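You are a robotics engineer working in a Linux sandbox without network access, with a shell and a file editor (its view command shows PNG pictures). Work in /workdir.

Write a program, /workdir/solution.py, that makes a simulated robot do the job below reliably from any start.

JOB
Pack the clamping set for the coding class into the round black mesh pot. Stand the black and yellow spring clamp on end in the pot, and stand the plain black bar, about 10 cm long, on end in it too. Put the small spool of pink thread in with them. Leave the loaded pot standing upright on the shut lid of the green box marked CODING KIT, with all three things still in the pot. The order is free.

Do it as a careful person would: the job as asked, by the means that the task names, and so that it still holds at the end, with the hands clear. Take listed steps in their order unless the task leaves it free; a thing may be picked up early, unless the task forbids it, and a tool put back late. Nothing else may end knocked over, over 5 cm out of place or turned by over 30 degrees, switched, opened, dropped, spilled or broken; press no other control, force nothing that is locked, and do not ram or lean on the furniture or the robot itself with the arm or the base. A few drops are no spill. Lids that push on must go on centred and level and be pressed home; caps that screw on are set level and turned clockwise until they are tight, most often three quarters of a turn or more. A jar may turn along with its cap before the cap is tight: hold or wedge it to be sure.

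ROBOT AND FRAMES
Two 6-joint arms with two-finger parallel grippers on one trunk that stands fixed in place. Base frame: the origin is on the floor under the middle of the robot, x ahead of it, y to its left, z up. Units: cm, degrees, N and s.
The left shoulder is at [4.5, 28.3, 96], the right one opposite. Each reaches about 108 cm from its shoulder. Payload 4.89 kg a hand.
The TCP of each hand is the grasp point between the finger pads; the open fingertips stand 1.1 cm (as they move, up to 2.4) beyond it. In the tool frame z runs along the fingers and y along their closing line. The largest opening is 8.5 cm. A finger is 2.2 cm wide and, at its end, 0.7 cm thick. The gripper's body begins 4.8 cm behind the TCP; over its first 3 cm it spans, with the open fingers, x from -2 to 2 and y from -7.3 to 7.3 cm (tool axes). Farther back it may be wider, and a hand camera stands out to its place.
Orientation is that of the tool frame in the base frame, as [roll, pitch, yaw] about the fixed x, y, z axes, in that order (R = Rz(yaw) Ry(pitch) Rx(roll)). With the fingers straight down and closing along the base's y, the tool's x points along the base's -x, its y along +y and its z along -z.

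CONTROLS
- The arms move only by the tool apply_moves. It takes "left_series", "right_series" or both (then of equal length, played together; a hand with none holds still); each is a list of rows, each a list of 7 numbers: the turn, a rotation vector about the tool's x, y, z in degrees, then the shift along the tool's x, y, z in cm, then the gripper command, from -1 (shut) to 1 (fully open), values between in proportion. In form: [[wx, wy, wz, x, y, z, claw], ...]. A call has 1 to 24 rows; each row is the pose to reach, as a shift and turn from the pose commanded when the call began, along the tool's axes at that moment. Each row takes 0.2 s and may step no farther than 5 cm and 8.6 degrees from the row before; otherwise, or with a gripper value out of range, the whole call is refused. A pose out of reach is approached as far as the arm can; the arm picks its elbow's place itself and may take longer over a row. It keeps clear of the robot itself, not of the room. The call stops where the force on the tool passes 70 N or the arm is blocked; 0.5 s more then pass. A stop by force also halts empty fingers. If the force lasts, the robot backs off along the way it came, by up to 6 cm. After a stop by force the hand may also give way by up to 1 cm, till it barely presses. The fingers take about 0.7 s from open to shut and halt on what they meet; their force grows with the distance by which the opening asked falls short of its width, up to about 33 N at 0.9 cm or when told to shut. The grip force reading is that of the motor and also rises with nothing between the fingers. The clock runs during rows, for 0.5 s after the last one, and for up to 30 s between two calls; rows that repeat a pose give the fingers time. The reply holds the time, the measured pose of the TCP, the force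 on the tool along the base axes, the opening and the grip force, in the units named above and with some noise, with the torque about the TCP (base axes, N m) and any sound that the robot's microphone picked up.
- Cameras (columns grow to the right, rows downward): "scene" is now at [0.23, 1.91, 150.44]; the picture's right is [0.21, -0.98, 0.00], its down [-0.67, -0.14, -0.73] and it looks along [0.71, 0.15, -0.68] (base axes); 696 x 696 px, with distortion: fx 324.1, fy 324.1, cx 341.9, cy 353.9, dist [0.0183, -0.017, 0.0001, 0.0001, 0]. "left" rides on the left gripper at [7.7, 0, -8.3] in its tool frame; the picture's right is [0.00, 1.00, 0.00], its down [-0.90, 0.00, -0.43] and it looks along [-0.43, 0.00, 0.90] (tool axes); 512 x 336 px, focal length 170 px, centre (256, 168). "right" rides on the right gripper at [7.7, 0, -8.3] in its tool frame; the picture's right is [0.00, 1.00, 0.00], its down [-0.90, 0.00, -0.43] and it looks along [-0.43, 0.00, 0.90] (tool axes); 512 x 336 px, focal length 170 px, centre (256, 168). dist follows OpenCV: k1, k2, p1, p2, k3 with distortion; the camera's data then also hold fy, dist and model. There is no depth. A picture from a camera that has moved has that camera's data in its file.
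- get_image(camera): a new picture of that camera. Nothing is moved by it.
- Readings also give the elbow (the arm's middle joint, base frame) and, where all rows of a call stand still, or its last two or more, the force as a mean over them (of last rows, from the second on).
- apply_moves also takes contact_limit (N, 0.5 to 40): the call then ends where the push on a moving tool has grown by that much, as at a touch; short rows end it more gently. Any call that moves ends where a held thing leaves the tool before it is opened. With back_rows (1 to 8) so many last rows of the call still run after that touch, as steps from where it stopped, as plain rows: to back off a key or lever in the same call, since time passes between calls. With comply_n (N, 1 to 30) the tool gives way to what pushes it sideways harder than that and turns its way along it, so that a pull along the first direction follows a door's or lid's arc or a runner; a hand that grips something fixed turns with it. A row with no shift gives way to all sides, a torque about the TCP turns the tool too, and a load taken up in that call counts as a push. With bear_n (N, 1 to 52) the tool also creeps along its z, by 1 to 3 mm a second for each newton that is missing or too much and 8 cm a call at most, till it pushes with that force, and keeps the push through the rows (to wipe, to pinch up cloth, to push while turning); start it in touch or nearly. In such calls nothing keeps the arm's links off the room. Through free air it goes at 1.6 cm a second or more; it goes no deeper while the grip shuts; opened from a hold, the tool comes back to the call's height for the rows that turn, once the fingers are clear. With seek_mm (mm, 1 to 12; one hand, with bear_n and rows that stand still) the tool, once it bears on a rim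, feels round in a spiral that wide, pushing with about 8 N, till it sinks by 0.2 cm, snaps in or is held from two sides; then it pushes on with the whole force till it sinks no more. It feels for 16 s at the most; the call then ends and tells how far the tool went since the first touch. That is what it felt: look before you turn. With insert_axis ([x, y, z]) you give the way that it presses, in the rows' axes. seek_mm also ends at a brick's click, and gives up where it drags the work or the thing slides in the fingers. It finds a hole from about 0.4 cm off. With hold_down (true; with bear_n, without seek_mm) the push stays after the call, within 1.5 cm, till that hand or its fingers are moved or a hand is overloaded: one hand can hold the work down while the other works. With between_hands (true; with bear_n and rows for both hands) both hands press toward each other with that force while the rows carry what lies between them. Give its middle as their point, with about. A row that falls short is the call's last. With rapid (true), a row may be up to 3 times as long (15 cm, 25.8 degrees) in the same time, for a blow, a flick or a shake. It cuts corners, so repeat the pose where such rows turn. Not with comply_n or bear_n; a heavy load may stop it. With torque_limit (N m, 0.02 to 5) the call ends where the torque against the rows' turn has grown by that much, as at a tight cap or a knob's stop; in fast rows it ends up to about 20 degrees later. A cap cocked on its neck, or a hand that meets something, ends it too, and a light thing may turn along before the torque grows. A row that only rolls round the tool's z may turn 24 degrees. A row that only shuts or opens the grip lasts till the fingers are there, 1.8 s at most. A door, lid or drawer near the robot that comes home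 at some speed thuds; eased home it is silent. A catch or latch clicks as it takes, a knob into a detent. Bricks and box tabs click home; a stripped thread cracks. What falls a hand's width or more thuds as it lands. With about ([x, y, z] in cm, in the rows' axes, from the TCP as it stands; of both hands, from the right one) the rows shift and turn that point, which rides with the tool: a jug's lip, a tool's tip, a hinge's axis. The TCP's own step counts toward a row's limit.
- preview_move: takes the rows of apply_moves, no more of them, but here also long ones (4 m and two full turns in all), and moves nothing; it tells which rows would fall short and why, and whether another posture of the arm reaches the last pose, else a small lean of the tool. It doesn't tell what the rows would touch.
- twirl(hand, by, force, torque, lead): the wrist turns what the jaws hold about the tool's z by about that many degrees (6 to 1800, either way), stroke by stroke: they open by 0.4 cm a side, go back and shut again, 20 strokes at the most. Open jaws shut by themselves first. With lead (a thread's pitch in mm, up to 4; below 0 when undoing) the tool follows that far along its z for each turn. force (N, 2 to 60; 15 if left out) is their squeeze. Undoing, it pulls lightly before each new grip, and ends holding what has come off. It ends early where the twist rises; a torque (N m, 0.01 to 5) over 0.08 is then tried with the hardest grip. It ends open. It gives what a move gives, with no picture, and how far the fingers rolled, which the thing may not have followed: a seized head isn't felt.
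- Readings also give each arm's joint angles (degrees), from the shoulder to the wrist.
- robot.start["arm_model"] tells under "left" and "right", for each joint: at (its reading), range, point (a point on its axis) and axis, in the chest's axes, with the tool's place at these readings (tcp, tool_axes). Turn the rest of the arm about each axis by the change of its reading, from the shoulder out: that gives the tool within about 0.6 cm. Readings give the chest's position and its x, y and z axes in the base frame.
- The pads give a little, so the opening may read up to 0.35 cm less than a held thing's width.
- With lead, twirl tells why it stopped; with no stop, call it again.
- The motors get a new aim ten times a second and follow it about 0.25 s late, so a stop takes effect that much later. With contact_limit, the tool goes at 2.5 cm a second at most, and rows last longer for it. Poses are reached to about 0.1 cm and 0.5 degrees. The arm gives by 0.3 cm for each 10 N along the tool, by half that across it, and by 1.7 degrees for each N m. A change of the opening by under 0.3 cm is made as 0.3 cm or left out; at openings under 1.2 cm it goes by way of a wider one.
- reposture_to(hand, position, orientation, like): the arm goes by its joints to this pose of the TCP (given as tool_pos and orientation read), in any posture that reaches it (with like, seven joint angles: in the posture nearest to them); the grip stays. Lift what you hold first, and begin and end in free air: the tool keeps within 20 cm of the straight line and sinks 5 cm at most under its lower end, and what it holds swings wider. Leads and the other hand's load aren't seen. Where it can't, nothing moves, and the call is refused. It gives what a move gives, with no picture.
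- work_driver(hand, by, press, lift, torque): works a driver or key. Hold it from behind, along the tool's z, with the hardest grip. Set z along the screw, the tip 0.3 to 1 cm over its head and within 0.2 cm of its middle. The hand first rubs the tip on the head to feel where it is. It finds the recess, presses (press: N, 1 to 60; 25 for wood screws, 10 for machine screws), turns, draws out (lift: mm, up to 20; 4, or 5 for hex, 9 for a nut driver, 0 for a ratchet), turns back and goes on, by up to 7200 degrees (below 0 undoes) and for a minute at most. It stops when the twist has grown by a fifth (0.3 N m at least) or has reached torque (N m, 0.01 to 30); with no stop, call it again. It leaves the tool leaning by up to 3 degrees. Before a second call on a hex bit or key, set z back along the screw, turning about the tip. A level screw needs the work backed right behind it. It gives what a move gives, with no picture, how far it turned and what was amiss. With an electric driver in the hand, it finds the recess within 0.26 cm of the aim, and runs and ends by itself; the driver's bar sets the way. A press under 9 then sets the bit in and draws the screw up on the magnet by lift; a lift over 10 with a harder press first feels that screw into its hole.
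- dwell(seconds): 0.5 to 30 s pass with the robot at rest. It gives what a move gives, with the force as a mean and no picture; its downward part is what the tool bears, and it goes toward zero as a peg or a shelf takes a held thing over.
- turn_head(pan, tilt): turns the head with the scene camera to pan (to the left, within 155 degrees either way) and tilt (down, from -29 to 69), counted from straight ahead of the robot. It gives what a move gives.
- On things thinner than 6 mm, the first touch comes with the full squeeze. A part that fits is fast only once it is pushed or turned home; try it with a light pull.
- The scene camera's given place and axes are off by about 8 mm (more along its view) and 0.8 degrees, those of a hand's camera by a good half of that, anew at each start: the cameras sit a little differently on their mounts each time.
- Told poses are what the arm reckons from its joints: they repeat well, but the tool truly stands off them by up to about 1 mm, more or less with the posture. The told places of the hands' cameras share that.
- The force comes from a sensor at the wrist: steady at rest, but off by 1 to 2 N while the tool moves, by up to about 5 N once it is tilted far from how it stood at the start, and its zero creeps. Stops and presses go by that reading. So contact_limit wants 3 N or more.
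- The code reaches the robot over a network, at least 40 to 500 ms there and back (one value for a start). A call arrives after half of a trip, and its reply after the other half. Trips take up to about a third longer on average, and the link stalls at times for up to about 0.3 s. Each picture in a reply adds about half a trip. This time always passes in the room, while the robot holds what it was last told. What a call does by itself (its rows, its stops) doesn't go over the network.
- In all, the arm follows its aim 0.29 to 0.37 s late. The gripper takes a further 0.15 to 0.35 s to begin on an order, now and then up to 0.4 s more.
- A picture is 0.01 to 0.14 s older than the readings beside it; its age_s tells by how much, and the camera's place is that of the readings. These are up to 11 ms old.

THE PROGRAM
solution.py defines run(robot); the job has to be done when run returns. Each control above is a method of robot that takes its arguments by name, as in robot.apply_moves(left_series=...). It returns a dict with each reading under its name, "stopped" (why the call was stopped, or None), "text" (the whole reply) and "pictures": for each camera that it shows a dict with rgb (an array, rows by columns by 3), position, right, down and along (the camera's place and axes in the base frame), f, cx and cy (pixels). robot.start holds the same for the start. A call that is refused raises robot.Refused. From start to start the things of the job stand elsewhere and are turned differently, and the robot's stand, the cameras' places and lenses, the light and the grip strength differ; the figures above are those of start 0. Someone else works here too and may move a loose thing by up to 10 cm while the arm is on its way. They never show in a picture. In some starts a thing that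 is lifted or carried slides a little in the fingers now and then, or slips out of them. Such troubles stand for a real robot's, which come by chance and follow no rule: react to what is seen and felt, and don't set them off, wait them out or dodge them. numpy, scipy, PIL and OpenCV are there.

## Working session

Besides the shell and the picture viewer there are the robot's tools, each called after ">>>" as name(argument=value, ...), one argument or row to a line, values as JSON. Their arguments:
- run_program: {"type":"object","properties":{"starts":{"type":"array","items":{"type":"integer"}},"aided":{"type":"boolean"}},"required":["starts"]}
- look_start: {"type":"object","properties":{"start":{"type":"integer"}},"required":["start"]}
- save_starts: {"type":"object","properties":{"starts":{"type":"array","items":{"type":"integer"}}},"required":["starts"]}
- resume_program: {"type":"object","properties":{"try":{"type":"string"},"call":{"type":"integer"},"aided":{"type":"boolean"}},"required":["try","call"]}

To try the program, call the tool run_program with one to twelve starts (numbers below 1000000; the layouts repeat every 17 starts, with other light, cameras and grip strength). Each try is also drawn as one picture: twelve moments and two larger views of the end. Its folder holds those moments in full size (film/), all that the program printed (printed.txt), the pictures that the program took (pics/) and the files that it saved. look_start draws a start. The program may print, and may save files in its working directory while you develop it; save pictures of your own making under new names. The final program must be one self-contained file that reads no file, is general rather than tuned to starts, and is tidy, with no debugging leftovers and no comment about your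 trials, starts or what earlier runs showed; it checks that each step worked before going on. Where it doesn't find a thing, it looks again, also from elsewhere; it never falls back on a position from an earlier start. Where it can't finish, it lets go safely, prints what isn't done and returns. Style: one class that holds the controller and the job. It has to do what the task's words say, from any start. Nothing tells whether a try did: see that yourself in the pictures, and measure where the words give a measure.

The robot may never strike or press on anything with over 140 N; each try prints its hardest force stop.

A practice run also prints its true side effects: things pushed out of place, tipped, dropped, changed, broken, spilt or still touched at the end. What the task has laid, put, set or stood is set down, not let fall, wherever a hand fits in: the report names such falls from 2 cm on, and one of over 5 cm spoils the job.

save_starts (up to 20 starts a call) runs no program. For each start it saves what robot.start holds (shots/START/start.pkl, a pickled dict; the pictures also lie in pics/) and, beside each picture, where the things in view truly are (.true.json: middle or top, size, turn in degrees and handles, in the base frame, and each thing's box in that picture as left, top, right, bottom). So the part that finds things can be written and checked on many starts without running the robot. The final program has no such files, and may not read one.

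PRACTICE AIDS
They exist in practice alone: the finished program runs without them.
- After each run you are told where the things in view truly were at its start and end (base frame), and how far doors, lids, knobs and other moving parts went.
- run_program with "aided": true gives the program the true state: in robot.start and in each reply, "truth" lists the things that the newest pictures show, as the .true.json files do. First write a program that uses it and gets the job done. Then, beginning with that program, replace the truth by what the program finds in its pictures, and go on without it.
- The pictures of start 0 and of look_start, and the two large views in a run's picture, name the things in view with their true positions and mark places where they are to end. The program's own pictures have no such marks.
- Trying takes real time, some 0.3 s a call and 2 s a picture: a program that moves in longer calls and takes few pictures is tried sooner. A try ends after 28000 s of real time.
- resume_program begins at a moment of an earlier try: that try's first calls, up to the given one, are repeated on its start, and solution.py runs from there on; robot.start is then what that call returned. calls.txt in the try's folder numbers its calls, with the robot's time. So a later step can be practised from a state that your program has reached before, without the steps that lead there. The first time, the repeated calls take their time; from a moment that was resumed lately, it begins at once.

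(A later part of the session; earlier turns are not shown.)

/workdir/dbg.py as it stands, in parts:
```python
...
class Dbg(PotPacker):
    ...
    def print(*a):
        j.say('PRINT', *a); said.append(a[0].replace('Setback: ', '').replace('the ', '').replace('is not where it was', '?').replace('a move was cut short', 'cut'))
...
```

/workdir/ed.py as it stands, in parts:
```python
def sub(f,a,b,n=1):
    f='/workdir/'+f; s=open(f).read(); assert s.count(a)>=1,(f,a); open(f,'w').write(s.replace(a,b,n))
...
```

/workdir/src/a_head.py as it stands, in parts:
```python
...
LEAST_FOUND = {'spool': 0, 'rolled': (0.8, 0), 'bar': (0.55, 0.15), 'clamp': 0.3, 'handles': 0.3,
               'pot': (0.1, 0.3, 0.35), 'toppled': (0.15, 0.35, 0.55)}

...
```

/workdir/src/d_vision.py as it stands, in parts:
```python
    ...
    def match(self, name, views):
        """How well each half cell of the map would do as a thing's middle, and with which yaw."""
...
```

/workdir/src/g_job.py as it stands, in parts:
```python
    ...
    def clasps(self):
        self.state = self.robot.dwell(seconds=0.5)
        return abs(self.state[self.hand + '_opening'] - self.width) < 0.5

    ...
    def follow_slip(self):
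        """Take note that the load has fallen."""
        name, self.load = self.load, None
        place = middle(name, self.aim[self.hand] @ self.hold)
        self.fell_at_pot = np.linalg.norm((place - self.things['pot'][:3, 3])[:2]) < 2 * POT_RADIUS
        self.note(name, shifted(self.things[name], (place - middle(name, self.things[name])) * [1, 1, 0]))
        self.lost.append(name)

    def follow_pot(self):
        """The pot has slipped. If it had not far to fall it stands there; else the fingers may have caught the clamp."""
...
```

```bash
cd /workdir && cat src/f_plan.py; cat dbg.py; cat ed.py cs.sh sb.sh
```

```text
    # ------------------------------------------------------------------ planning

    def slots(self, heading, side, wall):
        """Where each thing is to stand if the clamp is brought along heading.

        The spool and the bar share the far half of the pot; the clamp leans in over them from the near
        wall (-1), or else, if things have shifted in the pot, from the far one (1).
        """
        foot = self.things['pot'][:3, 3]
        return {'spool': frame(foot, z=heading - 44 * side) @ frame([2.15, 0, POT_FLOOR]),
                'bar': frame(foot, z=heading + 37 * side) @ frame([2.4, 0, POT_FLOOR]),
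                'clamp': frame(foot, z=heading) @ frame([1.8 * wall, 0, POT_FLOOR], y=-7 * wall),
                'pot': frame(foot, z=heading)}

    def likenesses(self, name):
        """The poses that all fit a thing as it rests. The pot is taken square to the clamp in it."""
        pose = self.things[name]
        if not upright(pose):
            return [pose] if name in ('clamp', 'pot') else [pose, pose @ frame([0, 0, LENGTH[name]], x=180)]
        headings = range(-180, 180, 20)
        if name == 'pot' and 'clamp' in self.packed:
            headings = bearing(self.things['clamp'][:3, 0]) + lattice((0, 180), range(-30, 31, 10)).sum(1)
        return [frame(pose[:3, 3], z=heading) for heading in headings]

    def room_to_take(self, hand, name, grasp, obstacles):
        poses = grasp, grasp @ frame([0, 0, -APPROACH[name]]), shifted(grasp, 6 * UP), shifted(grasp, LIFT * UP)
        return min(AMPLE, *[self.clearance(hand, pose, obstacles, SPREAD[name]) for pose in poses])

    def ways_to_take(self, name, grips):
        """For each hand and grip the roomiest way to take a thing: (room, hand, grip, the thing's pose)."""
        ways = []
        for hand in SIDE:
            obstacles = self.obstacles(hand, name)
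            for rank, grip in enumerate(grips):
                rooms = [(self.room_to_take(hand, name, pose @ grip, obstacles), pose) for pose in self.likenesses(name)]
                room, pose = max(rooms, key=lambda way: way[0] + 0.2 * way[1][0, 0])
                handiness = 0.003 * SIDE[hand] * pose[1, 3] - 0.4 * ((rank - self.fumbles) % len(grips)) / len(grips)
                ways.append((room + handiness, hand, grip, pose))
        return sorted(ways, key=lambda way: -way[0])

    def room_to_place(self, hand, name, goal, obstacles):
        if name == 'pot':
            return self.room_to_take(hand, name, goal, obstacles)
        poses = shifted(goal, (2 if name == 'spool' else 0) * UP), shifted(goal, (POT_HEIGHT + 2) * UP)
        return min(AMPLE, *[self.clearance(hand, pose, obstacles, WIDTH[name] + 1) for pose in poses])

    def plan(self, name):
        """How to pack a thing so that the rest of the job stays easy: (hand, grip, its pose now, its slot).

        Of the ways to arrange the pot that keep clear of what is in it, the roomiest for the arms is taken.
        Returns None if there is too little room.
        """
        ways = {'pot': [(AMPLE, hand, GRIPS['pot'][0], None) for hand in SIDE]}
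        for other in ORDER:
            if other == self.load:
                ways[other] = [(AMPLE, self.hand, np.linalg.inv(self.hold), None)]
            elif other not in self.packed:
                ways[other] = self.ways_to_take(other, GRIPS[other])
        obstacles = {hand: self.obstacles(hand, *LENGTH) for hand in SIDE}
        foot, refused, layouts = self.things['pot'], self.barred[name], []
        sides, walls = ([1], (-1, 1)) if name == 'clamp' else ((1, -1), [-1])
        for heading, side, wall in itertools.product(range(-100, 101, 10), sides, walls):
            slots = self.slots(heading, side, wall)
            gaps = [gap(placed(slots[new], BODIES[new]), placed(self.things[old], BODIES[old]))
                    for old in self.packed for new in set(ORDER) - set(self.packed)]
            crowding = sum(max(0.2 - width, 0) for width in gaps) / (1 + len(refused))
            refusals = sum(np.exp(-apart(slots[name], foot @ slot)[0] ** 2 / 2) for slot in refused)
            layouts.append((5 * crowding + 4 * refusals + (wall > 0) + abs(heading) / 200, slots))
        best = (-np.inf, None)
        for cost, slots in sorted(layouts, key=lambda layout: layout[0]):
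            if 1.3 * AMPLE - cost <= best[0]:
                break
            choice = dict.fromkeys(ways, (0, None))
            for other, options in ways.items():
                for room, hand, grip, pose in options:
                    if room > choice[other][0]:
                        room = min(room, self.room_to_place(hand, other, slots[other] @ grip, obstacles[hand]))
                        if room > choice[other][0]:
                            choice[other] = room, (hand, grip, pose, slots[other])
            rooms = [room for room, _ in choice.values() if room > 0]
            merit = 0.3 * sum(rooms) / len(choice) + min(rooms, default=0) - cost
            if merit > best[0] and choice[name][0] > (0 if self.load else TIGHT):
                best = (merit, choice[name][1])
        return best[1]

    def open_place(self):
        """A pose on the bare bench in which the load can be left, and then be taken again with ease.

        With it comes the pose in which to let go: a thing that has swung in the fingers may have to be
        stood there at a slant, on its foot.
        """
        name, here = self.load, self.aim[self.hand][:3, 3]
        obstacles = {hand: self.obstacles(hand) for hand in SIDE}
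        others = obstacles[self.hand]
        if self.pot_fell:    # it may have bounced anywhere near
            others = np.vstack([others, [*self.things['pot'][:2, 3], BENCH - 5, 16]])

        def margin(pose):
            body = placed(pose, BODIES[name])
            bare = ndimage.map_coordinates(self.bare, (body[:, :2] - MAP_CORNER).T, order=1)
            return min(5, gap(body, others), *(bare - body[:, 3])) - 0.03 * np.linalg.norm(middle(name, pose) - here)

        def ease(pose, slant):
            now = self.room_to_take(self.hand, name, pose @ slant @ np.linalg.inv(self.hold), others)
            later = max(self.room_to_take(hand, name, pose @ GRIPS[name][0], obstacles[hand]) for hand in SIDE)
            return min(now, later, margin(pose)) + 0.1 * margin(pose)

        stands = name in ('spool', 'pot')
        poses = sorted([standing(place, yaw) if stands else lying(name, place, yaw) for yaw in range(-180, 180, 30)
                        for place in lattice(range(46, 78, 4), range(-35, 61, 5))], key=margin)[-200:]
        for angle in [0] if stands else (0, 20, 40, 60):
            eases = [ease(pose, frame(y=-angle)) for pose in poses]
            if max(eases) > 0:
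                return poses[np.argmax(eases)], poses[np.argmax(eases)] @ frame(y=-angle)
        raise Setback(f'there is no place to leave the {name}')

    def freest(self, poses):
        """The first of poses that leaves the hand at work ample room, or else the roomiest."""
        obstacles, load = self.obstacles(self.hand), self.carried()
        return max(poses, key=lambda pose: min(AMPLE, self.clearance(self.hand, pose, obstacles, OPEN, load, True)))


import pickle, sys, time, traceback, builtins
NAMES = {'spool': 'thread spool', 'pot': 'pen pot', 'bar': 'black spacer bar', 'clamp': 'spring clamp'}
CHEAT = False
DROP = []
def truepose(n, t):
    if n == 'pot' or n == 'spool' and t['tilt'] < 45: return frame([*t['centre'][:2], t['foot_top_z'][0]])
    if n == 'bar': return lying(n, t['centre'], t['yaw'] + 90)
    if n == 'spool': return None
    return lying(n, placed(frame(t['centre'], z=t['yaw']), [0, -2.2, 0]), t['yaw'] + 180)
class Dbg(PotPacker):
    log, truth, trace, nfit = [], {}, [], 0
    def say(s, *a):
        s.trace.append(f"{s.state['time']:6.1f} " + ' '.join(str(np.round(x, 2).tolist()) if isinstance(x, (np.ndarray, float, list, np.floating)) else str(x) for x in a))
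    def picture(s):
        r = s.robot.get_image(camera=s.hand); T = {t['name']: t for t in r.get('truth', [])}; s.truth.update(T)
        tag = '/'.join(f.name for f in traceback.extract_stack()[:-1] if f.name not in ('look', 'run', 'advance', '<module>', 'attempt', 'pack') and hasattr(PotPacker, f.name))
        s.log.append(dict(tag=tag, hand=s.hand, pic=r['pictures'][s.hand], truth=T, aim=s.aim[s.hand], load=s.load, hold=s.hold, things=dict(s.things), packed=list(s.packed), mount=s.mount_error[s.hand].copy(), gain=s.white_gain[s.hand], fits=[], time=s.state['time'], opening=s.state[s.hand + '_opening']))
        if 'survey' not in tag and 'sweep' not in tag:
            s.say('PIC', len(s.log) - 1, tag, *[f"{n}:{T[N]['centre']} t{T[N]['tilt']} z{T[N]['foot_top_z'][0]}" for n, N in NAMES.items() if N in T and (n == s.load or n in s.packed or n == 'pot')])
        return r['pictures'][s.hand]
    def fit(s, view, name, pose, pivot, spread):
        out = super().fit(view, name, pose, pivot, spread); s.tried = getattr(s, 'tried', []) + [(name, pose, pivot, spread, *out)]
        return out
    def best_fit(s, view, name, guesses, *a):
        s.tried = []; res = super().best_fit(view, name, guesses, *a)
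        k = int(np.argmax([f[6] + (a[0] if a and i == 0 else 0) for i, f in enumerate(s.tried)])); f = s.tried[k]; s.log[-1]['fits'].append(f); out = f[4]; err = ''
        name = name.replace('handles', 'clamp').replace('toppled', 'pot').replace('rolled', 'spool')
        if NAMES[name] in s.log[-1]['truth']:
            c = s.truth[NAMES[name]]['centre']
            err = min([placed(out, [0, y, LENGTH[name] / 2]) - c for y in ((2.2, -2.2) if name == 'clamp' else (0,))], key=np.linalg.norm)
        s.say('  fit', name, f'{k}/{len(s.tried)}', 'found', f[5], 'm', float(f[6]), 'moved', np.array(apart(f[1], out)), 'err', err, 'NONE' if res is None else '')
        return res
    def refine(s, view, name, *a):
        pose = s.things[name]; out = super().refine(view, name, *a)
        if CHEAT and NAMES[name] in s.log[-1]['truth']:
            tp = truepose(name, s.truth[NAMES[name]])
            if tp is not None and np.linalg.norm(middle(name, tp) - middle(name, pose)) < 2.5 and (out is None or np.linalg.norm(middle(name, tp) - middle(name, out)) > 0.6):
                s.say('  CHEAT', name); builtins.print('CHEAT', name, len(s.log) - 1)
                if name in ('spool', 'pot'): return shifted(pose, (tp - pose)[:3, 3]) if upright(pose) else tp
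                return tp if tp[:3, 2] @ pose[:3, 2] > 0 else tp @ frame([0, 0, LENGTH[name]], x=180)
        return out
    way, dropped = 0, not DROP
    def play(s, poses, **o):
        what, D = (DROP or [(0, 0)])[int(abs(s.robot.start['left_tool_pos'][0] * 100 + s.robot.start['right_tool_pos'][1] * 100)) % max(1, len(DROP))]
        if s.load == what and not s.stopgap and not s.dropped:
            for k, (a, b) in enumerate(zip([s.aim[s.hand]] + poses, poses)):
                s.way += apart(a, b)[0]
                if s.way > D:
                    s.dropped = True; super().play(poses[:k]); s.opening[s.hand] = min(8.35, WIDTH[what] + 1); super().play(poses[k:k + 2]); s.jaws(0)
                    builtins.print('DROP', what, D, np.round((s.aim[s.hand] @ s.hold)[:3, 3]).tolist(), s.state[s.hand + '_opening']); s.say('PRINT DROP', what, D); return False
        ok = super().play(poses, **o); h = s.hand
        snd = [l[:80] for l in s.state['text'].split('\n') if 'sound' in l or 'heard' in l]
        why = s.state['stopped'] or ''
        if not ok or snd: s.say('  STOP', h, 'touch' if 'as much as was asked' in why else why[:110], 'short', (s.aim[h] - poses[-1])[:3, 3], 'F', s.state[h + '_contact_force'], 'op', s.state[h + '_opening'], 'z', s.aim[h][2, 3], *snd)
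        return ok
    def jaws(s, w):
        super().jaws(w)
        if w < 1: s.say('  grip', s.state[s.hand + '_opening'], s.state[s.hand + '_grasp_force'])
    def glimpse_pot(s, view):
        r = super().glimpse_pot(view); f = s.tried[-1]; s.log[-1]['fits'].append(f); s.say('  glimpse', float(f[6]), apart(f[1], f[4])[0]); return r
    def plan(s, name):
        t = time.process_time(); w = super().plan(name)
        s.say('plan', name, *([w[0], 'tilt', float(np.degrees(np.arccos(-w[1][2, 2]))), 'slot', bearing(w[3][:3, 0])] if w else [None]), 'cpu', time.process_time() - t)
        return w
    def search(s, name, views):
        p = super().search(name, views); s.say('search', name, middle(name, p), 'true', s.truth.get(NAMES[name], {}).get('centre'), s.truth.get(NAMES[name], {}).get('tilt')); return p
    def survey(s):
        super().survey(); s.say('survey lid', s.lid, 'true', s.truth.get('kit box', {}).get('centre'), 'mount', s.mount_error['left'], s.mount_error['right'])
def run(robot):
    global print
    j = Dbg(robot)
    said = []
    def print(*a):
        j.say('PRINT', *a); said.append(a[0].replace('Setback: ', '').replace('the ', '').replace('is not where it was', '?').replace('a move was cut short', 'cut'))
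    try: j.run()
    finally:
        builtins.print(' '.join(f'{k}x{len(list(g))}'.replace('.x1', '.') for k, g in itertools.groupby(said)))
        pickle.dump(dict(log=j.log, room=None if j.room is None else j.room.astype(np.float16), bare=j.bare, lid=j.lid), open('log.pkl', 'wb')); open('trace.txt', 'w').write('\n'.join(j.trace) + '\n')
def sub(f,a,b,n=1):
    f='/workdir/'+f; s=open(f).read(); assert s.count(a)>=1,(f,a); open(f,'w').write(s.replace(a,b,n))
def between(f,a,z,b):
    f='/workdir/'+f; s=open(f).read(); i=s.index(a); j=s.index(z,i+1) if z else len(s); open(f,'w').write(s[:i]+b+s[j:])
H,B,V,F,P,G=['src/'+n+'.py' for n in ('a_head','b_arm','d_vision','e_find','f_plan','g_job')]
#!/bin/bash
# cs.sh RUN FROM N : very compact trace (no routine pot/spool fits, no truth of unmoved things)
sed -n "/$2/,\$p" runs/$1/trace.txt | grep -v "fit spool.*m 0.[2-6].*\] $\|fit pot 0.*m 0.[23].*\] $" | sed 's/, /,/g; s/ t0 z81.[59]//g; s/ cpu.*//; s/found //; s/inspect_pot\/overlook/insp/; s/stopped in row//; s/; the commanded pose is now the measured one//; s/(.* hand): //; s/Setback: //; s/  */ /g' | sed "${4:-s/xx//}" | cut -c1-170 | head -$3
#!/bin/bash
# sb.sh RUN BEFORE AFTER [max]: context of the setbacks
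grep -B$2 -A$3 PRINT runs/$1/trace.txt | sed 's/, /,/g; s/ t0 z81.[59]//g; s/ cpu.*//; s/found //; s/inspect_pot\/overlook/insp/; s/stopped in row//; s/; the commanded pose is now the measured one//; s/(.* hand): //' | cut -c1-190 | head -${4:-40}
```

```bash
cd /workdir && cat src/g_job.py src/z_tail.py
```

```text
    # ------------------------------------------------------------------ handling

    def rise(self, height):
        """Take the hand at work straight up till it is that high over the bench."""
        short = BENCH + height - self.aim[self.hand][2, 3]
        if short > 0.5:
            self.move(shifted(self.aim[self.hand], short * UP), step=1.5)

    def clasps(self):
        self.state = self.robot.dwell(seconds=0.5)
        return abs(self.state[self.hand + '_opening'] - self.width) < 0.5

    def check_grip(self):
        if not self.clasps():
            raise Setback(f'the {self.load} has slipped out')

    def take(self, name, hand, grip, pose, stopgap=False):
        """Close the hand on a thing, measuring it on the way in, and lift it."""
        self.things[name] = pose
        self.use(hand)
        self.jaws(OPEN)
        near = grip @ frame([0, 0, -APPROACH[name]])
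        self.travel(self.freest([shifted(pose @ near @ frame([0, 0, -back]), (up + self.setbacks % 3) * UP)
                                 for back, up in ((5, 5), (2, 8), (0, 12))]))
        self.confirm(self.look(), name, 0.8)
        self.opening[hand] = SPREAD[name]
        self.move(self.things[name] @ near)
        self.confirm(self.look(), name, 0.3)
        self.move(self.things[name] @ near)
        self.width = WIDTH[name]
        if self.feel(self.things[name] @ grip, force=5) < 0.5:
            self.jaws(0)
        if self.opening[hand] > 0 or not self.clasps():
            self.fumbles += 1
            self.jaws(SPREAD[name])
            self.move(self.things[name] @ near, step=1)
            if self.fumbles % 3 == 0:
                self.miss(name)
            raise Setback(f'the jaws did not close on the {name}')
        self.load, self.hold, self.stopgap = name, np.linalg.inv(self.aim[hand]) @ self.things[name], stopgap
        self.doubted[name], self.fumbles = [], 0
        self.inspected &= name == 'spool'    # that is small enough to leave the pot in view later on
        self.move(shifted(self.aim[hand], LIFT * UP), step=1.5)
        self.check_hold(self.look())

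    def check_hold(self, view):
        """See how the load sits in the fingers. The clamp always settles a little; it or the bar may have swung."""
        self.check_grip()
        name, hand = self.load, self.aim[self.hand]
        if name not in ('bar', 'clamp') or self.width != WIDTH[name]:
            return
        pose, pads = hand @ self.hold, frame([0, 0, FINGERTIP - 0.7])
        pivot = shifted(pose, (hand @ pads - pose)[:3, 3])
        spread = (0.1, 0.15, 0.3, 2, 5, 2) if name == 'clamp' else (0.03, 0.05, 0.3, 0.3, 5, 0.3)
        guesses = [(pose, pivot, spread if name == 'clamp' else np.zeros(6))]
        for swing in range(-84, 85, 12):
            guesses.append((hand @ pads @ frame(y=swing) @ np.linalg.inv(pads) @ self.hold, pivot, spread))
        seen = self.best_fit(view, name, guesses, 0.15, 0.45)
        if seen is not None:
            self.hold = np.linalg.inv(hand) @ seen
            if self.hold[2, 0] < 0:
                self.hold = self.hold @ frame(z=180)

    def release(self):
        """Open the jaws just enough, and draw the fingers back."""
        name, self.load = self.load, None
        self.note(name, self.aim[self.hand] @ self.hold)
        self.inspected = False
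        self.jaws(WIDTH[name] + SLACK[name] if self.width == WIDTH[name] else OPEN)
        back, up = RETREAT[name] if self.width == WIDTH[name] else (0, 6)
        self.move(shifted(self.aim[self.hand] @ frame([0, 0, -back]), up * UP), step=1)

    def set_down(self, pose, doubt):
        """Lower the load from above till it rests, within doubt of pose, and let go of it."""
        goal = pose @ np.linalg.inv(self.hold)
        self.move(shifted(goal, doubt * UP), step=1)
        if self.feel(shifted(goal, -doubt * UP), step=0.2) < 0.1:
            raise Setback(f'there is nothing under the {self.load}')
        self.check_grip()
        self.release()

    def carry_level(self, goals, height):
        """Take the load, kept level, at that height over the bench to above the freest of these poses."""
        grip = np.linalg.inv(self.hold)
        self.rise(height + grip[2, 3])
        start, obstacles, load = self.aim[self.hand], self.obstacles(self.hand), self.carried()

        def way(goal):
            return self.straight(start, shifted(goal @ grip, (BENCH + height - goal[2, 3]) * UP), 2)

        def room(goal):
            return min(AMPLE, self.clearance(self.hand, goal @ grip, obstacles),
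                       *[self.clearance(self.hand, pose, obstacles, OPEN, load) for pose in way(goal)])

        goal = max(goals, key=room)
        if room(goal) < 0 or not self.play(way(goal)):
            raise Setback(f'there is no way for the {self.load}')
        return goal

    def shorten_hold(self, place):
        """The clamp was caught across its handles, which open wider than the jaws do.

        Stand it on its nose, and slide the jaws down to where it is narrower.
        """
        grip = np.linalg.inv(self.hold)
        above = self.freest([shifted(standing(place, yaw), 9 * UP) @ grip for yaw in (0, 30, -30, 60, -60, 90, -90)])
        goal = shifted(above, -9 * UP)
        self.travel(above)
        self.move(shifted(goal, 3.5 * UP), step=1)
        if self.feel(goal, step=0.2) > 0.3:
            self.jaws(OPEN - 0.4)
            self.feel(goal, step=0.2, force=30)
            self.jaws(0)
        self.move(above, step=1.5)

    def put_aside(self):
        """Leave the load in an open place on the bench."""
        name = self.load
        at_rest, let_go = self.open_place()
        if self.width != WIDTH[name]:
            self.shorten_hold(middle(name, at_rest))
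        if name == 'pot' and upright(self.aim[self.hand] @ self.hold):
            self.carry_level([let_go], LIFT)
        else:
            self.travel(shifted(let_go, (FLAT + 3) * UP) @ np.linalg.inv(self.hold))
        self.check_hold(self.look())
        self.set_down(let_go, 2.5)
        self.note(name, at_rest)

    def make_room(self, name):
        """Move a thing that is awkward to get at, or else its nearest neighbour, to an open place."""
        def distance(other):
            return np.linalg.norm(middle(other, self.things[other]) - middle(name, self.things[name]))

        self.overlook(name)
        for other in sorted(set(LENGTH) - {*self.packed, *self.lost}, key=distance):
            grips = GRIPS if upright(self.things[other]) else OTHER_GRIPS
            room, *way = self.ways_to_take(other, grips[other])[0]
            if room > -0.3 and distance(other) < 25:
                self.take(other, *way, stopgap=True)
                return
        self.miss(name)

    # ------------------------------------------------------------------ the job

    def inspect_pot(self):
        """See that the pot stands in its place, and whether what was last put in or was lost is in it."""
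        view = self.overlook('pot')
        self.pot_fell = False
        if not upright(self.things['pot']):
            self.lost, self.packed = self.lost + self.packed, []
        if self.load:
            self.check_hold(view)
        for name in ('spool', 'clamp') if self.load is None and upright(self.things['pot']) else ():
            inside = name in self.packed + self.lost and self.find_in_pot(view, name)
            if inside and name in self.lost:
                self.lost.remove(name)
                self.packed.append(name)
            elif not inside and self.packed[-1:] == [name]:
                self.packed.remove(name)
                self.miss(name)
        self.inspected = True

    def lower_spool(self, slot):
        """Lower the spool toward its slot as far as the fingers reach into the pot."""
        goal = slot @ np.linalg.inv(self.hold)
        goal = shifted(goal, (BENCH + POT_HEIGHT - REACH_IN - placed(goal, [0, 0, FINGERTIP])[2]) * UP)
        if self.feel(shifted(goal, 1.2 * UP)) + self.feel(goal, step=0.2, force=3) > 1.8:
            raise Setback('the spool does not go into the pot')

    def lower_to_floor(self, slot):
        """Lower the load till it stands on the floor of the pot, in its slot or as near to that as it will go.

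        If that has failed before, it may come to stand on a spool that lies there.
        """
        away = -np.sign(slot[:3, 1] @ (middle('spool', self.things['spool']) - slot[:3, 3]))
        outward = np.sign(slot[:3, 0] @ (slot - self.things['pot'])[:3, 3])
        height, doubt = LENGTH['spool'] + 1.2, 3.3 if len(self.barred[self.load]) > 1 else 2.2 if self.load == 'bar' else 1.2
        for out, aside in NUDGES[self.load]:
            goal = slot @ frame([out * outward, aside * away, 0]) @ np.linalg.inv(self.hold)
            if (self.feel(shifted(goal, height * UP)) < 0.6 and self.feel(shifted(goal, doubt * UP)) < 0.3
                    and self.feel(shifted(goal, -1.2 * UP), step=0.2) < doubt + 1):
                return
            self.check_grip()
            self.move(shifted(self.aim[self.hand], 1.5 * UP), step=1)
            height = self.aim[self.hand][2, 3] - goal[2, 3]
        raise Setback(f'the {self.load} does not get to the floor of the pot')

    def present(self, pose):
        """Bring the load to beside pose and look at it, and at the pot. Returns whether it is held as before."""
        goal, before = pose @ np.linalg.inv(self.hold), self.hold
        self.travel(self.freest([goal @ frame([0, aside, 0]) for aside in (6, -6, 0)]))
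        view = self.look()
        self.check_hold(view)
        if self.in_sight(self.project(view, self.things['pot'][:3, 3] + ring(POT_RADIUS, 0, POT_HEIGHT))).all():
            self.confirm(view, 'pot', 0.4)
        return apart(before, self.hold)[1] < 12

    def insert(self, name, slot):
        """Stand the load in the pot, and see that it is inside before letting go."""
        inside = np.linalg.inv(self.things['pot']) @ slot
        above = shifted(inside, -0.25 * inside[:3, 3] * [1, 1, 0] + (POT_HEIGHT + 1.5) * UP)
        if not self.present(self.things['pot'] @ above):
            self.setbacks += 1
            return
        self.barred[name].append(inside)
        self.move(self.things['pot'] @ above @ np.linalg.inv(self.hold), step=1)
        if self.feel(shifted(self.aim[self.hand], -3 * UP)) > 0.5:
            raise Setback(f'the {name} has caught on the rim')
        (self.lower_spool if name == 'spool' else self.lower_to_floor)(self.things['pot'] @ inside)
        view = self.look()
        self.check_grip()
        if name == 'clamp':
            self.check_hold(view)
        if not (self.glimpse_pot(view)
                and np.linalg.norm((self.aim[self.hand] @ self.hold - self.things['pot'])[:2, 3]) < POT_BORE):
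            raise Setback(f'the {name} has missed the pot')
        self.barred[name] = []
        self.packed.append(name)
        self.release()

    def pack(self, name):
        """Take the next step toward having a thing in the pot."""
        toppled = name == 'spool' and not self.load and not upright(self.things[name])
        way = None if toppled else self.plan(name)
        if self.load and way:
            self.insert(name, way[3])
        elif self.load:
            self.stopgap = True
            raise Setback(f'there is no room over the pot with the {name} held like that')
        elif way:
            self.take(name, *way[:3])
        else:
            self.make_room(name if toppled or self.ways_to_take(name, GRIPS[name])[0][0] <= TIGHT else 'pot')

    def shelve(self):
        """Take the next step toward having the loaded pot on the lid."""
        if self.load is None:
            room, *way = self.ways_to_take('pot', GRIPS['pot'])[0]
            if room < 0:
                raise Setback('there is no room to take the pot')
            self.take('pot', *way)
        goals = [frame(self.lid, z=-SIDE[self.hand] * turn) for turn in (0, 15, 30, 45, -15)]
        self.set_down(self.carry_level(goals, self.lid[2] - BENCH + 3.5), 2.5)

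    def shelved(self):
        return 'pot' in self.things and self.load is None and self.things['pot'][2, 3] > BENCH + FLAT

    def check_shelved(self):
        """Draw back from the lid, and see that the pot stands there with the clamp's handles up."""
        seen = False
        for offset in ((0, 0, 0), (-2, 0, 5), (-2, 0, 5)):
            self.move(shifted(self.aim[self.hand], offset))
            if not seen:
                view = self.look()
                seen = self.glimpse_pot(view) and self.find_in_pot(view, 'clamp')
        if not seen:
            raise Setback('the loaded pot is not to be seen standing on the lid')

    def advance(self):
        """Take the next step of the job."""
        left = [name for name in ORDER if name not in self.packed]
        if self.room is None:
            self.survey()
        elif 'pot' in self.lost:
            self.seek('pot')
        elif self.load and self.stopgap:
            self.put_aside()
        elif not self.inspected and self.load != 'pot':
            self.inspect_pot()
        elif self.load is None and not upright(self.things['pot']):
            self.make_room('pot')
        elif self.lost:
            self.seek(self.lost[0])
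        elif left:
            self.pack(left[0])
        else:
            self.shelve()

    def follow_slip(self):
        """Take note that the load has fallen."""
        name, self.load = self.load, None
        place = middle(name, self.aim[self.hand] @ self.hold)
        self.fell_at_pot = np.linalg.norm((place - self.things['pot'][:3, 3])[:2]) < 2 * POT_RADIUS
        self.note(name, shifted(self.things[name], (place - middle(name, self.things[name])) * [1, 1, 0]))
        self.lost.append(name)

    def follow_pot(self):
        """The pot has slipped. If it had not far to fall it stands there; else the fingers may have caught the clamp."""
        pose = self.aim[self.hand] @ self.hold
        height, pose = pose[2, 3], standing(pose[:3, 3], bearing(self.things['pot'][:3, 0]))
        ground = self.lid[2] if height > self.lid[2] - 1 else BENCH
        self.note('pot', shifted(pose, (ground - BENCH) * UP))
        if height < ground + 6:
            seen = self.refine(self.look(), 'pot', 0.8)
            if seen is not None and apart(seen, self.things['pot'])[0] < 3:
                self.hold = np.linalg.inv(self.aim[self.hand]) @ seen
                return self.release()
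        self.note('pot', pose)
        self.load, self.pot_fell, self.fell_at_pot = None, True, True
        if 'clamp' in self.packed and self.state[self.hand + '_opening'] > 1:
            self.packed.remove('clamp')
            self.load, self.hold, self.stopgap = 'clamp', self.hold @ frame([0, 0, -4.3]), True
            self.width = self.state[self.hand + '_opening']
            self.move(shifted(self.aim[self.hand], 6 * UP))

    def recover(self):
        """After a setback, see whether the load is still held, and get clear of the bench."""
        if self.load and not self.clasps():
            self.follow_pot() if self.load == 'pot' else self.follow_slip()
        self.inspected = False
        self.rise(27 if self.load else 20)
        if self.load is None:
            self.jaws(OPEN)

    def unload(self):
        if self.load:
            self.put_aside()

    def unload_here(self):
        """Leave a load that there was no better place for on whatever is under it."""
        here = self.aim[self.hand]
        if self.load and self.feel(shifted(here, (BENCH - here[2, 3]) * UP)) > 0.5:
            self.release()

    def park(self):
        self.rise(20)
        for hand in SIDE:
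            self.use(hand)

    def attempt(self, step):
        """Returns whether a step went off without a setback."""
        try:
            step()
        except (Setback, self.robot.Refused) as setback:
            print(f'Setback: {setback}.')
            self.setbacks += 1
            return False
        return True

    def run(self):
        while not self.shelved() and self.setbacks <= PATIENCE:
            if not self.attempt(self.advance):
                self.attempt(self.recover)
        undone = [f'the {name} is not in the pot' for name in ORDER if name not in self.packed]
        if not (self.shelved() and self.attempt(self.check_shelved)):
            undone.append('the pot does not stand on the lid')
        for step in (self.unload, self.unload_here, self.park):
            self.attempt(step)
        print(f'Not done: {"; ".join(undone)}.' if undone else 'Done.')


def run(robot):
    PotPacker(robot).run()
```

```bash
cd /workdir && cat t_sl.py | head -30; python3 t_sl.py 2>&1 | tail -40; for r in runs/022_*; do echo $r $(head -c 300 $r/printed.txt); done
```

```text
import glob,re,sys
W={'2.7':'S','2.8':'S','1.6':'B','1.5':'C','1.4':'C','7.':'P','8.':'P'}
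for d in sorted(glob.glob('runs/0*/trace.txt')):
    if len(sys.argv)>1 and not any(a in d for a in sys.argv[1:]): continue
    o=[]; t0=0; name=None
    for l in open(d):
        w=l.split()
        if len(w)<2: continue
        if w[1]=='plan': name=w[2]
        if w[1]=='grip' and float(w[2])>1: t0=float(w[0]); o.append('P' if float(w[2])>7 else (name or '?')[0].upper())
        if 'left the tool' in l or 'slipped' in l: o[-1]+='!(%.0fs z%s)'%(float(w[0])-t0, w[w.index('z')+1][:5] if 'z' in w else '')
    if o: print(d[5:-10],' '.join(o))
012_start9 S B C P
014_start6 S B!(9s z100.6) P P!(3s z97.01) P P!(4s z103.2)
015_start10 S B C P
015_start11 S B B C P
015_start12 S!(24s z90.17)!(26s z) B C P
015_start13 S B!(66s z108.3) B C P!(6s z)
015_start14 S B C P
015_start16 S B C P
015_start5 S B C P
015_start8 S B C!(3s z93.72) C P
016_start1 S B C P
016_start14 S B B C P C C P
016_start15 S B!(13s z98.49) B C P C C P
016_start16 S B C P C C P
016_start2 S B C P C
016_start9 S B C P C
017_start0 S B!(12s z101.3) B C P C!(8s z116.3) C
017_start1 S B C P C
017_start10 S B C P C
017_start11 S B!(11s z97.45) B!(3s z90.9) B B!(12s z106.5) P P P P P P P!(3s z98.06) P P P P P!(3s z97.32)
017_start2 S B B C P
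017_start9 S B C P C C P
019_start1 S S S S B C P
020_start1 S B C P C
020_start12 S S S B!(13s z104.3)
020_start3 S B!(3s z95.9) B!(9s z102.0) B!(3s z91.82) B C P!(6s z) C P C C P
020_start4 S B B C P C
020_start6 S B C!(3s z90.0) C P C C!(399s z109.4)
020_start7 S
021_start4 S!(7s z99.87) S S B!(17s z86.7) B!(3s z93.38) B!(17s z106.0) B C P C C C
022_start36 S B C
022_start37 S B C P
022_start38 S!(11s z99.01)
022_start39 S B C C P
022_start40 S!(16s z108.4)!(25s z) S S B C P
022_start41 S B C P
022_start42 S!(4s z96.82) S S B C!(3s z93.84) C P
022_start43 S!(8s z99.75) S S B C P
022_start44 S B C!(2s z90.35) C P
022_start45 S B B C P
runs/022_start36 pot ?.x26 Not done: pot does not stand on lid.
runs/022_start37 Done.
runs/022_start38 cut. spool ?.x25 Not done: spool is not in pot; bar is not in pot; clamp is not in pot; pot does not stand on lid.
runs/022_start39 clamp ?. clamp has caught on rim. Done.
runs/022_start40 pot ?. cut. spool has slipped out. spool is off its place. Done.
runs/022_start41 clamp ?. Done.
runs/022_start42 cut. spool is off its place. cut. Done.
runs/022_start43 cut. spool is off its place. Done.
runs/022_start44 cut. Done.
runs/022_start45 Done.
```

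```bash
cd /workdir && grep -h "fit pot" runs/022_start36/trace.txt | sed -n '8,22p' | cut -c1-170
```

```text
 235.8   fit pot 0/2 found [0.19, 0.74, 0.7] m 0.26 moved [0.07, 0.0] err [-0.23, -0.07, 0.0] 
 238.7   fit pot 0/2 found [0.04, 0.73, 0.59] m 0.2 moved [0.02, 0.0] err [-0.21, -0.08, 0.0] NONE
 245.4   fit pot 0/4 found [0.1, 0.49, 0.4] m 0.08 moved [1.54, 2.36] err [0.99, 0.66, -0.9] NONE
 245.4   fit pot 0/2 found [0.59, 0.64, 0.59] m 0.25 moved [0.04, 0.0] err [-0.23, -0.03, 0.0] 
 255.7   fit pot 0/2 found [0.1, 0.76, 0.69] m 0.25 moved [0.04, 0.0] err [-0.19, -0.04, 0.0] 
 258.4   fit pot 0/2 found [0.05, 0.75, 0.56] m 0.18 moved [0.07, 0.0] err [-0.25, -0.06, 0.0] NONE
 265.1   fit pot 0/3 found [0.59, 0.0, 0.39] m 0.1 moved [1.08, 3.33] err [-0.51, 0.71, -0.9] NONE
 265.1   fit pot 0/2 found [0.61, 0.64, 0.72] m 0.25 moved [0.08, 0.0] err [-0.11, -0.06, 0.0] 
 274.6   fit pot 0/2 found [0.14, 0.81, 0.69] m 0.26 moved [0.11, 0.0] err [-0.22, -0.08, 0.0] 
 277.4   fit pot 0/2 found [0.04, 0.72, 0.57] m 0.2 moved [0.03, 0.0] err [-0.24, -0.1, 0.0] NONE
 284.0   fit pot 0/2 found [0.48, 0.0, 0.41] m 0.1 moved [0.85, 1.46] err [-0.49, 0.61, -0.9] NONE
 284.0   fit pot 0/2 found [0.59, 0.59, 0.72] m 0.24 moved [0.11, 0.0] err [-0.11, -0.09, 0.0] 
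 292.2   fit pot 0/2 found [0.2, 0.75, 0.7] m 0.26 moved [0.11, 0.0] err [-0.22, -0.06, 0.0] 
 294.9   fit pot 0/2 found [0.07, 0.75, 0.63] m 0.21 moved [0.02, 0.0] err [-0.24, -0.07, 0.0] NONE
 301.5   fit pot 0/3 found [0.55, 0.0, 0.41] m 0.1 moved [0.8, 0.86] err [-0.49, 0.62, -0.9] NONE
```

```bash
cd /workdir && cat > t_pt.py <<'EOF'
import glob,re,numpy as np
rows=[]
for d in sorted(glob.glob('runs/0[12]*/trace.txt')):
    for l in open(d):
        m=re.match(r'\s*[\d.]+\s+fit pot (\d+)/(\d+) found (\[.*?\]) m (\S+) moved (\[.*?\]) err (\[.*?\])?',l)
        if m:
            f=eval(m[3]); e=eval(m[6]) if m[6] else None
            if len(f)==3: rows.append((d[5:-10],f,float(m[4]),np.inf if e is None else np.linalg.norm(e[:2]),None if e is None else e[2]))
print(len(rows))
def rule(f,m,t): return m>0.14 and all(a>=b for a,b in zip(f,t))
for t in ((0.1,0.3,0.35),(0,0.3,0.35),(0,0.3,0.45),(0,0.3,0.5),(0,0.35,0.45)):
    good=[r for r in rows if r[3]<0.6 and abs(r[4])<0.3]; bad=[r for r in rows if r[3]>1.5]
    print(t,'true rejected',sum(not rule(r[1],r[2],t) for r in good),'/',len(good),'false accepted',sum(rule(r[1],r[2],t) for r in bad),'/',len(bad))
t=(0,0.3,0.45)
print([ (r[0],r[1],r[2]) for r in good if not rule(r[1],r[2],t)][:20])
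print([ (r[0],r[1],r[2],round(r[3],1)) for r in bad if rule(r[1],r[2],t)][:20])
EOF
python3 t_pt.py
```

```text
918
(0.1, 0.3, 0.35) true rejected 35 / 794 false accepted 21 / 88
(0, 0.3, 0.35) true rejected 7 / 794 false accepted 25 / 88
(0, 0.3, 0.45) true rejected 8 / 794 false accepted 23 / 88
(0, 0.3, 0.5) true rejected 9 / 794 false accepted 19 / 88
(0, 0.35, 0.45) true rejected 8 / 794 false accepted 22 / 88
[('012_start5', [0.49, 0.44, 0.37], 0.22), ('012_start6', [0.26, 0.2, 0.44], 0.1), ('015_start12', [0.35, 0.62, 0.32], 0.15), ('015_start13', [0.24, 0.4, 0.25], 0.1), ('016_start1', [0.04, 0.84, 0.69], 0.14), ('016_start1', [0.17, 0.64, 0.63], 0.14), ('016_start1', [0.13, 0.73, 0.6], 0.14), ('020_start6', [0.35, 0.77, 0.59], 0.14)]
[('016_start2', [0.75, 0.46, 0.77], 0.29, np.float64(38.1)), ('016_start2', [0.7, 0.4, 0.7], 0.28, np.float64(39.9)), ('016_start2', [0.78, 0.44, 0.81], 0.3, np.float64(39.7)), ('017_start0', [0.48, 0.41, 0.59], 0.28, np.float64(24.9)), ('017_start0', [0.63, 0.46, 0.46], 0.26, np.float64(60.8)), ('017_start0', [0.54, 0.3, 0.48], 0.18, np.float64(59.2)), ('017_start0', [0.09, 0.8, 0.52], 0.24, np.float64(60.9)), ('017_start0', [0.09, 0.74, 0.5], 0.23, np.float64(60.5)), ('017_start0', [0.52, 0.36, 0.56], 0.2, np.float64(59.5)), ('017_start1', [0.08, 0.66, 0.57], 0.3, np.float64(13.9)), ('017_start1', [0.04, 0.67, 0.6], 0.27, np.float64(13.8)), ('017_start11', [0.39, 0.57, 0.5], 0.23, np.float64(19.4)), ('017_start2', [0.45, 0.42, 0.52], 0.22, np.float64(8.6)), ('017_start2', [0.16, 0.71, 0.6], 0.23, np.float64(65.8)), ('017_start2', [0.13, 0.75, 0.57], 0.26, np.float64(66.2)), ('017_start2', [0.3, 0.58, 0.57], 0.26, np.float64(66.9)), ('017_start2', [0.12, 0.79, 0.68], 0.26, np.float64(65.5)), ('017_start2', [0.75, 0.39, 0.69], 0.32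, np.float64(65.8)), ('019_start1', [0.51, 0.94, 0.6], 0.23, inf), ('020_start1', [0.54, 0.67, 0.53], 0.33, np.float64(19.4))]
```

```bash
cd /workdir && python3 - <<'EOF'
from ed import *
sub(H,"'pot': (0.1, 0.3, 0.35)","'pot': (0, 0.3, 0.42)")
sub(G,"""        if self.load and not self.clasps():
            self.follow_pot() if self.load == 'pot' else self.follow_slip()
""","""        if self.load and not self.clasps():
            if self.load == 'pot':
                self.follow_pot()
            else:
                self.follow_slip()
""")
EOF
awk 'length>120{print FILENAME":"FNR": "$0}' src/*.py; ./cs.sh 022_start40 "plan spool" 30; ./cs.sh 022_start39 "plan clamp" 40
```

```text
src/a_head.py:165:     'clamp': [('yellow', part) for part in (lattice((-0.85, 0.85), (-0.7, 0.7), (0, 2)), sleeve(1, [-1]), sleeve(-1, [-1]))],
src/b_arm.py:33:         flange = wrist @ frame([WRIST_OUT, -WRIST_ASIDE * side, 0], x=side * (angles[4] - 90), y=180, z=-side * angles[5])
src/d_vision.py:116:         bench = np.median(np.array(colours)[(grey > np.percentile(grey, 30)) & (grey < np.percentile(grey, 80))], axis=0)
src/d_vision.py:215:                 image = cv2.warpPerspective(image, lens @ axes @ view['axes'].T @ np.linalg.inv(lens), image.shape[1::-1])
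src/f_plan.py:36:                 rooms = [(self.room_to_take(hand, name, pose @ grip, obstacles), pose) for pose in self.likenesses(name)]
src/g_job.py:179:         height, doubt = LENGTH['spool'] + 1.2, 3.3 if len(self.barred[self.load]) > 1 else 2.2 if self.load == 'bar' else 1.2
src/g_job.py:290:         """The pot has slipped. If it had not far to fall it stands there; else the fingers may have caught the clamp."""
 58.2 plan spool left tilt 16.0 slot -44.0
 63.7 PIC 18 take pot:[72.0,5.5,86.4]
 63.7 fit spool 0/12 [0.52,0.73] m 0.44 moved [0.68,1.49] err [-0.48,0.1,-0.7] NONE
 67.1 PIC 19 take pot:[72.0,5.5,86.4]
 67.1 fit spool 0/12 [0.48,0.96] m 0.51 moved [0.52,0.43] err [-0.55,-0.01,-0.7] NONE
 75.0 grip 2.75 27.7
 79.4 PIC 20 take spool:[58.1,10.4,97.6] t0 z95.5 pot:[72.0,5.5,86.4]
 81.3 plan spool left tilt 16.0 slot -44.0
 84.7 PIC 21 insert/present spool:[68.9,0.1,95.3] t1 z93.1 pot:[72.0,5.5,86.4]
 86.6 fit pot 0/2 [0.07,0.8,0.74] m 0.19 moved [0.03,0.0] err [-0.12,-0.0,0.0] NONE
 86.6 PRINT the pot is not where it was.
 90.9 STOP left 7 the held thing left the tool short [-0.0,-0.02,-0.09] F [-0.8,-0.1,-0.3] op 0.0 z 108.41 heard: thud
 90.9 PRINT a move was cut short.
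 94.5 PIC 22 insp spool:[64.2,-3.2,82.9] t90 z81.1 pot:[72.0,5.5,86.4]
 94.5 fit pot 0/1 [0.19,0.29,0.33] m 0.07 moved [1.08,0.23] err [0.96,0.07,-0.9] NONE
 99.7 PRINT the spool has slipped out.
 105.3 PIC 23 insp pot:[72.0,5.5,86.4]
 105.3 fit spool 6/22 [0.0,0.05,0.0] m 0.01 moved [0.76,0.0] err [5.26,8.7,1.15] NONE
 129.7 search spool [64.0,-2.5,83.65] true [64.2,-3.2,82.9] 90
 133.4 PIC 33 seek/overlook pot:[72.0,5.5,86.4]
 133.4 PRINT the spool is off its place.
 138.0 PIC 34 insp pot:[72.0,5.5,86.4]
 140.9 PIC 35 make_room/overlook pot:[72.0,5.5,86.4]
 154.2 PIC 36 make_room/take pot:[72.0,5.5,86.4]
 157.8 PIC 37 make_room/take pot:[72.0,5.5,86.4]
 157.8 fit spool 0/1 [0.79,0.09,0.0] m 0.18 moved [0.12,0.0] err [0.07,0.01,0.75] 
 166.3 grip 2.75 28.3
 170.6 PIC 38 make_room/take spool:[64.2,-3.2,96.9] t90 z95.1 pot:[72.0,5.5,86.4]
 184.1 PIC 39 put_aside spool:[62.1,-5.0,91.7] t0 z89.5 pot:[72.0,5.5,86.4]
 192.2 STOP right touch short [0.06,0.06,2.44] F [-1.3,-1.6,-0.7] op 2.75 z 85.85
 164.5 plan clamp None
 169.4 PIC 31 make_room/overlook spool:[51.2,9.6,84.0] pot:[49.7,11.1,86.4] bar:[49.8,12.2,86.9] t90 z81.9
 169.4 fit clamp 0/1 [0.84,1.0,1.0] m 0.76 moved [0.39,0.09] err [0.05,-0.1,0.0] 
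 173.7 PIC 32 make_room/take spool:[51.2,9.6,84.0] pot:[49.7,11.1,86.4] bar:[49.8,12.2,86.9] t90 z81.9
 173.7 fit clamp 0/1 [0.91,1.0,1.0] m 0.82 moved [0.23,0.28] err [-0.14,0.04,0.0] 
 176.0 PIC 33 make_room/take spool:[51.2,9.6,84.0] pot:[49.7,11.1,86.4] bar:[49.8,12.2,86.9] t90 z81.9
 176.0 fit clamp 0/1 [0.83,1.0,0.97] m 0.75 moved [0.13,0.51] err [-0.17,0.11,0.0] 
 181.9 grip 1.57 20.7
 185.7 PIC 34 make_room/take spool:[51.2,9.6,84.0] pot:[49.7,11.1,86.4] bar:[49.8,12.2,86.9] t90 z81.9 clamp:[63.3,28.1,96.7] t1 z95.4
 187.1 fit clamp 0/16 [0.43,0.94,0.72] m 0.44 moved [0.6,3.88] err [-0.04,0.31,-0.19] NONE
 196.2 PIC 35 put_aside spool:[51.2,9.6,84.0] pot:[49.7,11.1,86.4] bar:[49.8,12.2,86.9] t90 z81.9 clamp:[63.8,31.2,90.7] t1 z89.3
 197.6 fit clamp 0/16 [0.36,0.92,0.76] m 0.46 moved [0.1,2.32] err [0.2,-0.04,-0.15] NONE
 206.8 STOP left touch short [0.08,0.04,2.48] F [-0.5,-0.1,1.1] op 1.57 z 84.22
 215.8 PIC 36 insp spool:[51.2,9.6,84.0] pot:[49.7,11.1,86.4] bar:[49.8,12.2,86.9] t90 z81.9
 215.8 plan clamp left tilt 56.36 slot 20.0
 224.3 PIC 37 take spool:[51.2,9.6,84.0] pot:[49.7,11.1,86.4] bar:[49.8,12.2,86.9] t90 z81.9
 224.3 fit clamp 0/1 [1.0,1.0,1.0] m 0.82 moved [0.16,0.58] err [0.2,0.11,0.0] 
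 226.4 PIC 38 take spool:[51.2,9.6,84.0] pot:[49.7,11.1,86.4] bar:[49.8,12.2,86.9] t90 z81.9
 226.4 fit clamp 0/1 [0.0,0.0,0.0] m 0.0 moved [0.0,0.0] err [1.4,6.51,0.0] NONE
 226.4 PRINT the clamp is not where it was.
 235.5 PIC 39 insp spool:[51.2,9.6,84.0] pot:[49.7,11.1,86.4] bar:[49.8,12.2,86.9] t90 z81.9
 235.5 fit clamp 0/6 [0.26,0.0] m 0.08 moved [0.71,26.2] err [-9.19,-10.87,6.37] NONE
 257.0 search clamp [64.5,25.5,82.7] true [62.6,24.8,82.7] 2
 262.9 PIC 49 seek/overlook spool:[51.2,9.6,84.0] pot:[49.7,11.1,86.4] bar:[49.8,12.2,86.9] t90 z81.9
 262.9 fit clamp 0/1 [1.0,1.0,1.0] m 0.8 moved [0.27,2.17] err [-0.1,0.1,0.0] 
 262.9 plan clamp left tilt 63.99 slot 20.0
 269.3 PIC 50 take spool:[51.2,9.6,84.0] pot:[49.7,11.1,86.4] bar:[49.8,12.2,86.9] t90 z81.9
 269.3 fit clamp 0/1 [1.0,1.0,1.0] m 0.84 moved [0.14,0.27] err [0.02,0.21,0.0] 
 271.6 PIC 51 take spool:[51.2,9.6,84.0] pot:[49.7,11.1,86.4] bar:[49.8,12.2,86.9] t90 z81.9
 271.6 fit clamp 0/1 [1.0,1.0,1.0] m 0.78 moved [0.08,0.2] err [0.04,0.27,0.0] 
 277.2 grip 1.51 21.2
 281.1 PIC 52 take spool:[51.2,9.6,84.0] pot:[49.7,11.1,86.4] bar:[49.8,12.2,86.9] t90 z81.9 clamp:[62.3,24.9,96.7] t1 z95.4
 282.5 fit clamp 0/16 [0.98,0.87,0.81] m 0.63 moved [0.15,2.47] err [0.12,0.23,0.04] 
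 289.6 PIC 53 insp spool:[51.2,9.6,84.0] pot:[49.7,11.1,86.4] bar:[49.8,12.2,86.9] t90 z81.9 clamp:[49.0,1.9,100.8] t36 z95.2
 291.8 fit clamp 0/16 [1.0,0.96,0.72] m 0.68 moved [0.14,0.44] err [-0.13,-0.02,-0.13] 
 291.8 plan clamp left tilt 64.16 slot 10.0
 297.7 PIC 54 insert/present spool:[51.2,9.6,84.0] pot:[49.7,11.1,86.4] bar:[49.8,12.2,86.9] t90 z81.9 clamp:[48.6,14.7,102.2] t83 z94.5
 299.1 fit clamp 0/16 [0.88,1.0,0.54] m 0.49 moved [0.26,2.02] err [0.17,0.01,-0.19] 
 306.3 STOP left touch short [-0.01,0.08,0.51] F [0.9,-1.4,0.2] op 1.51 z 104.25
 306.3 PRINT the clamp has caught on the rim.
```

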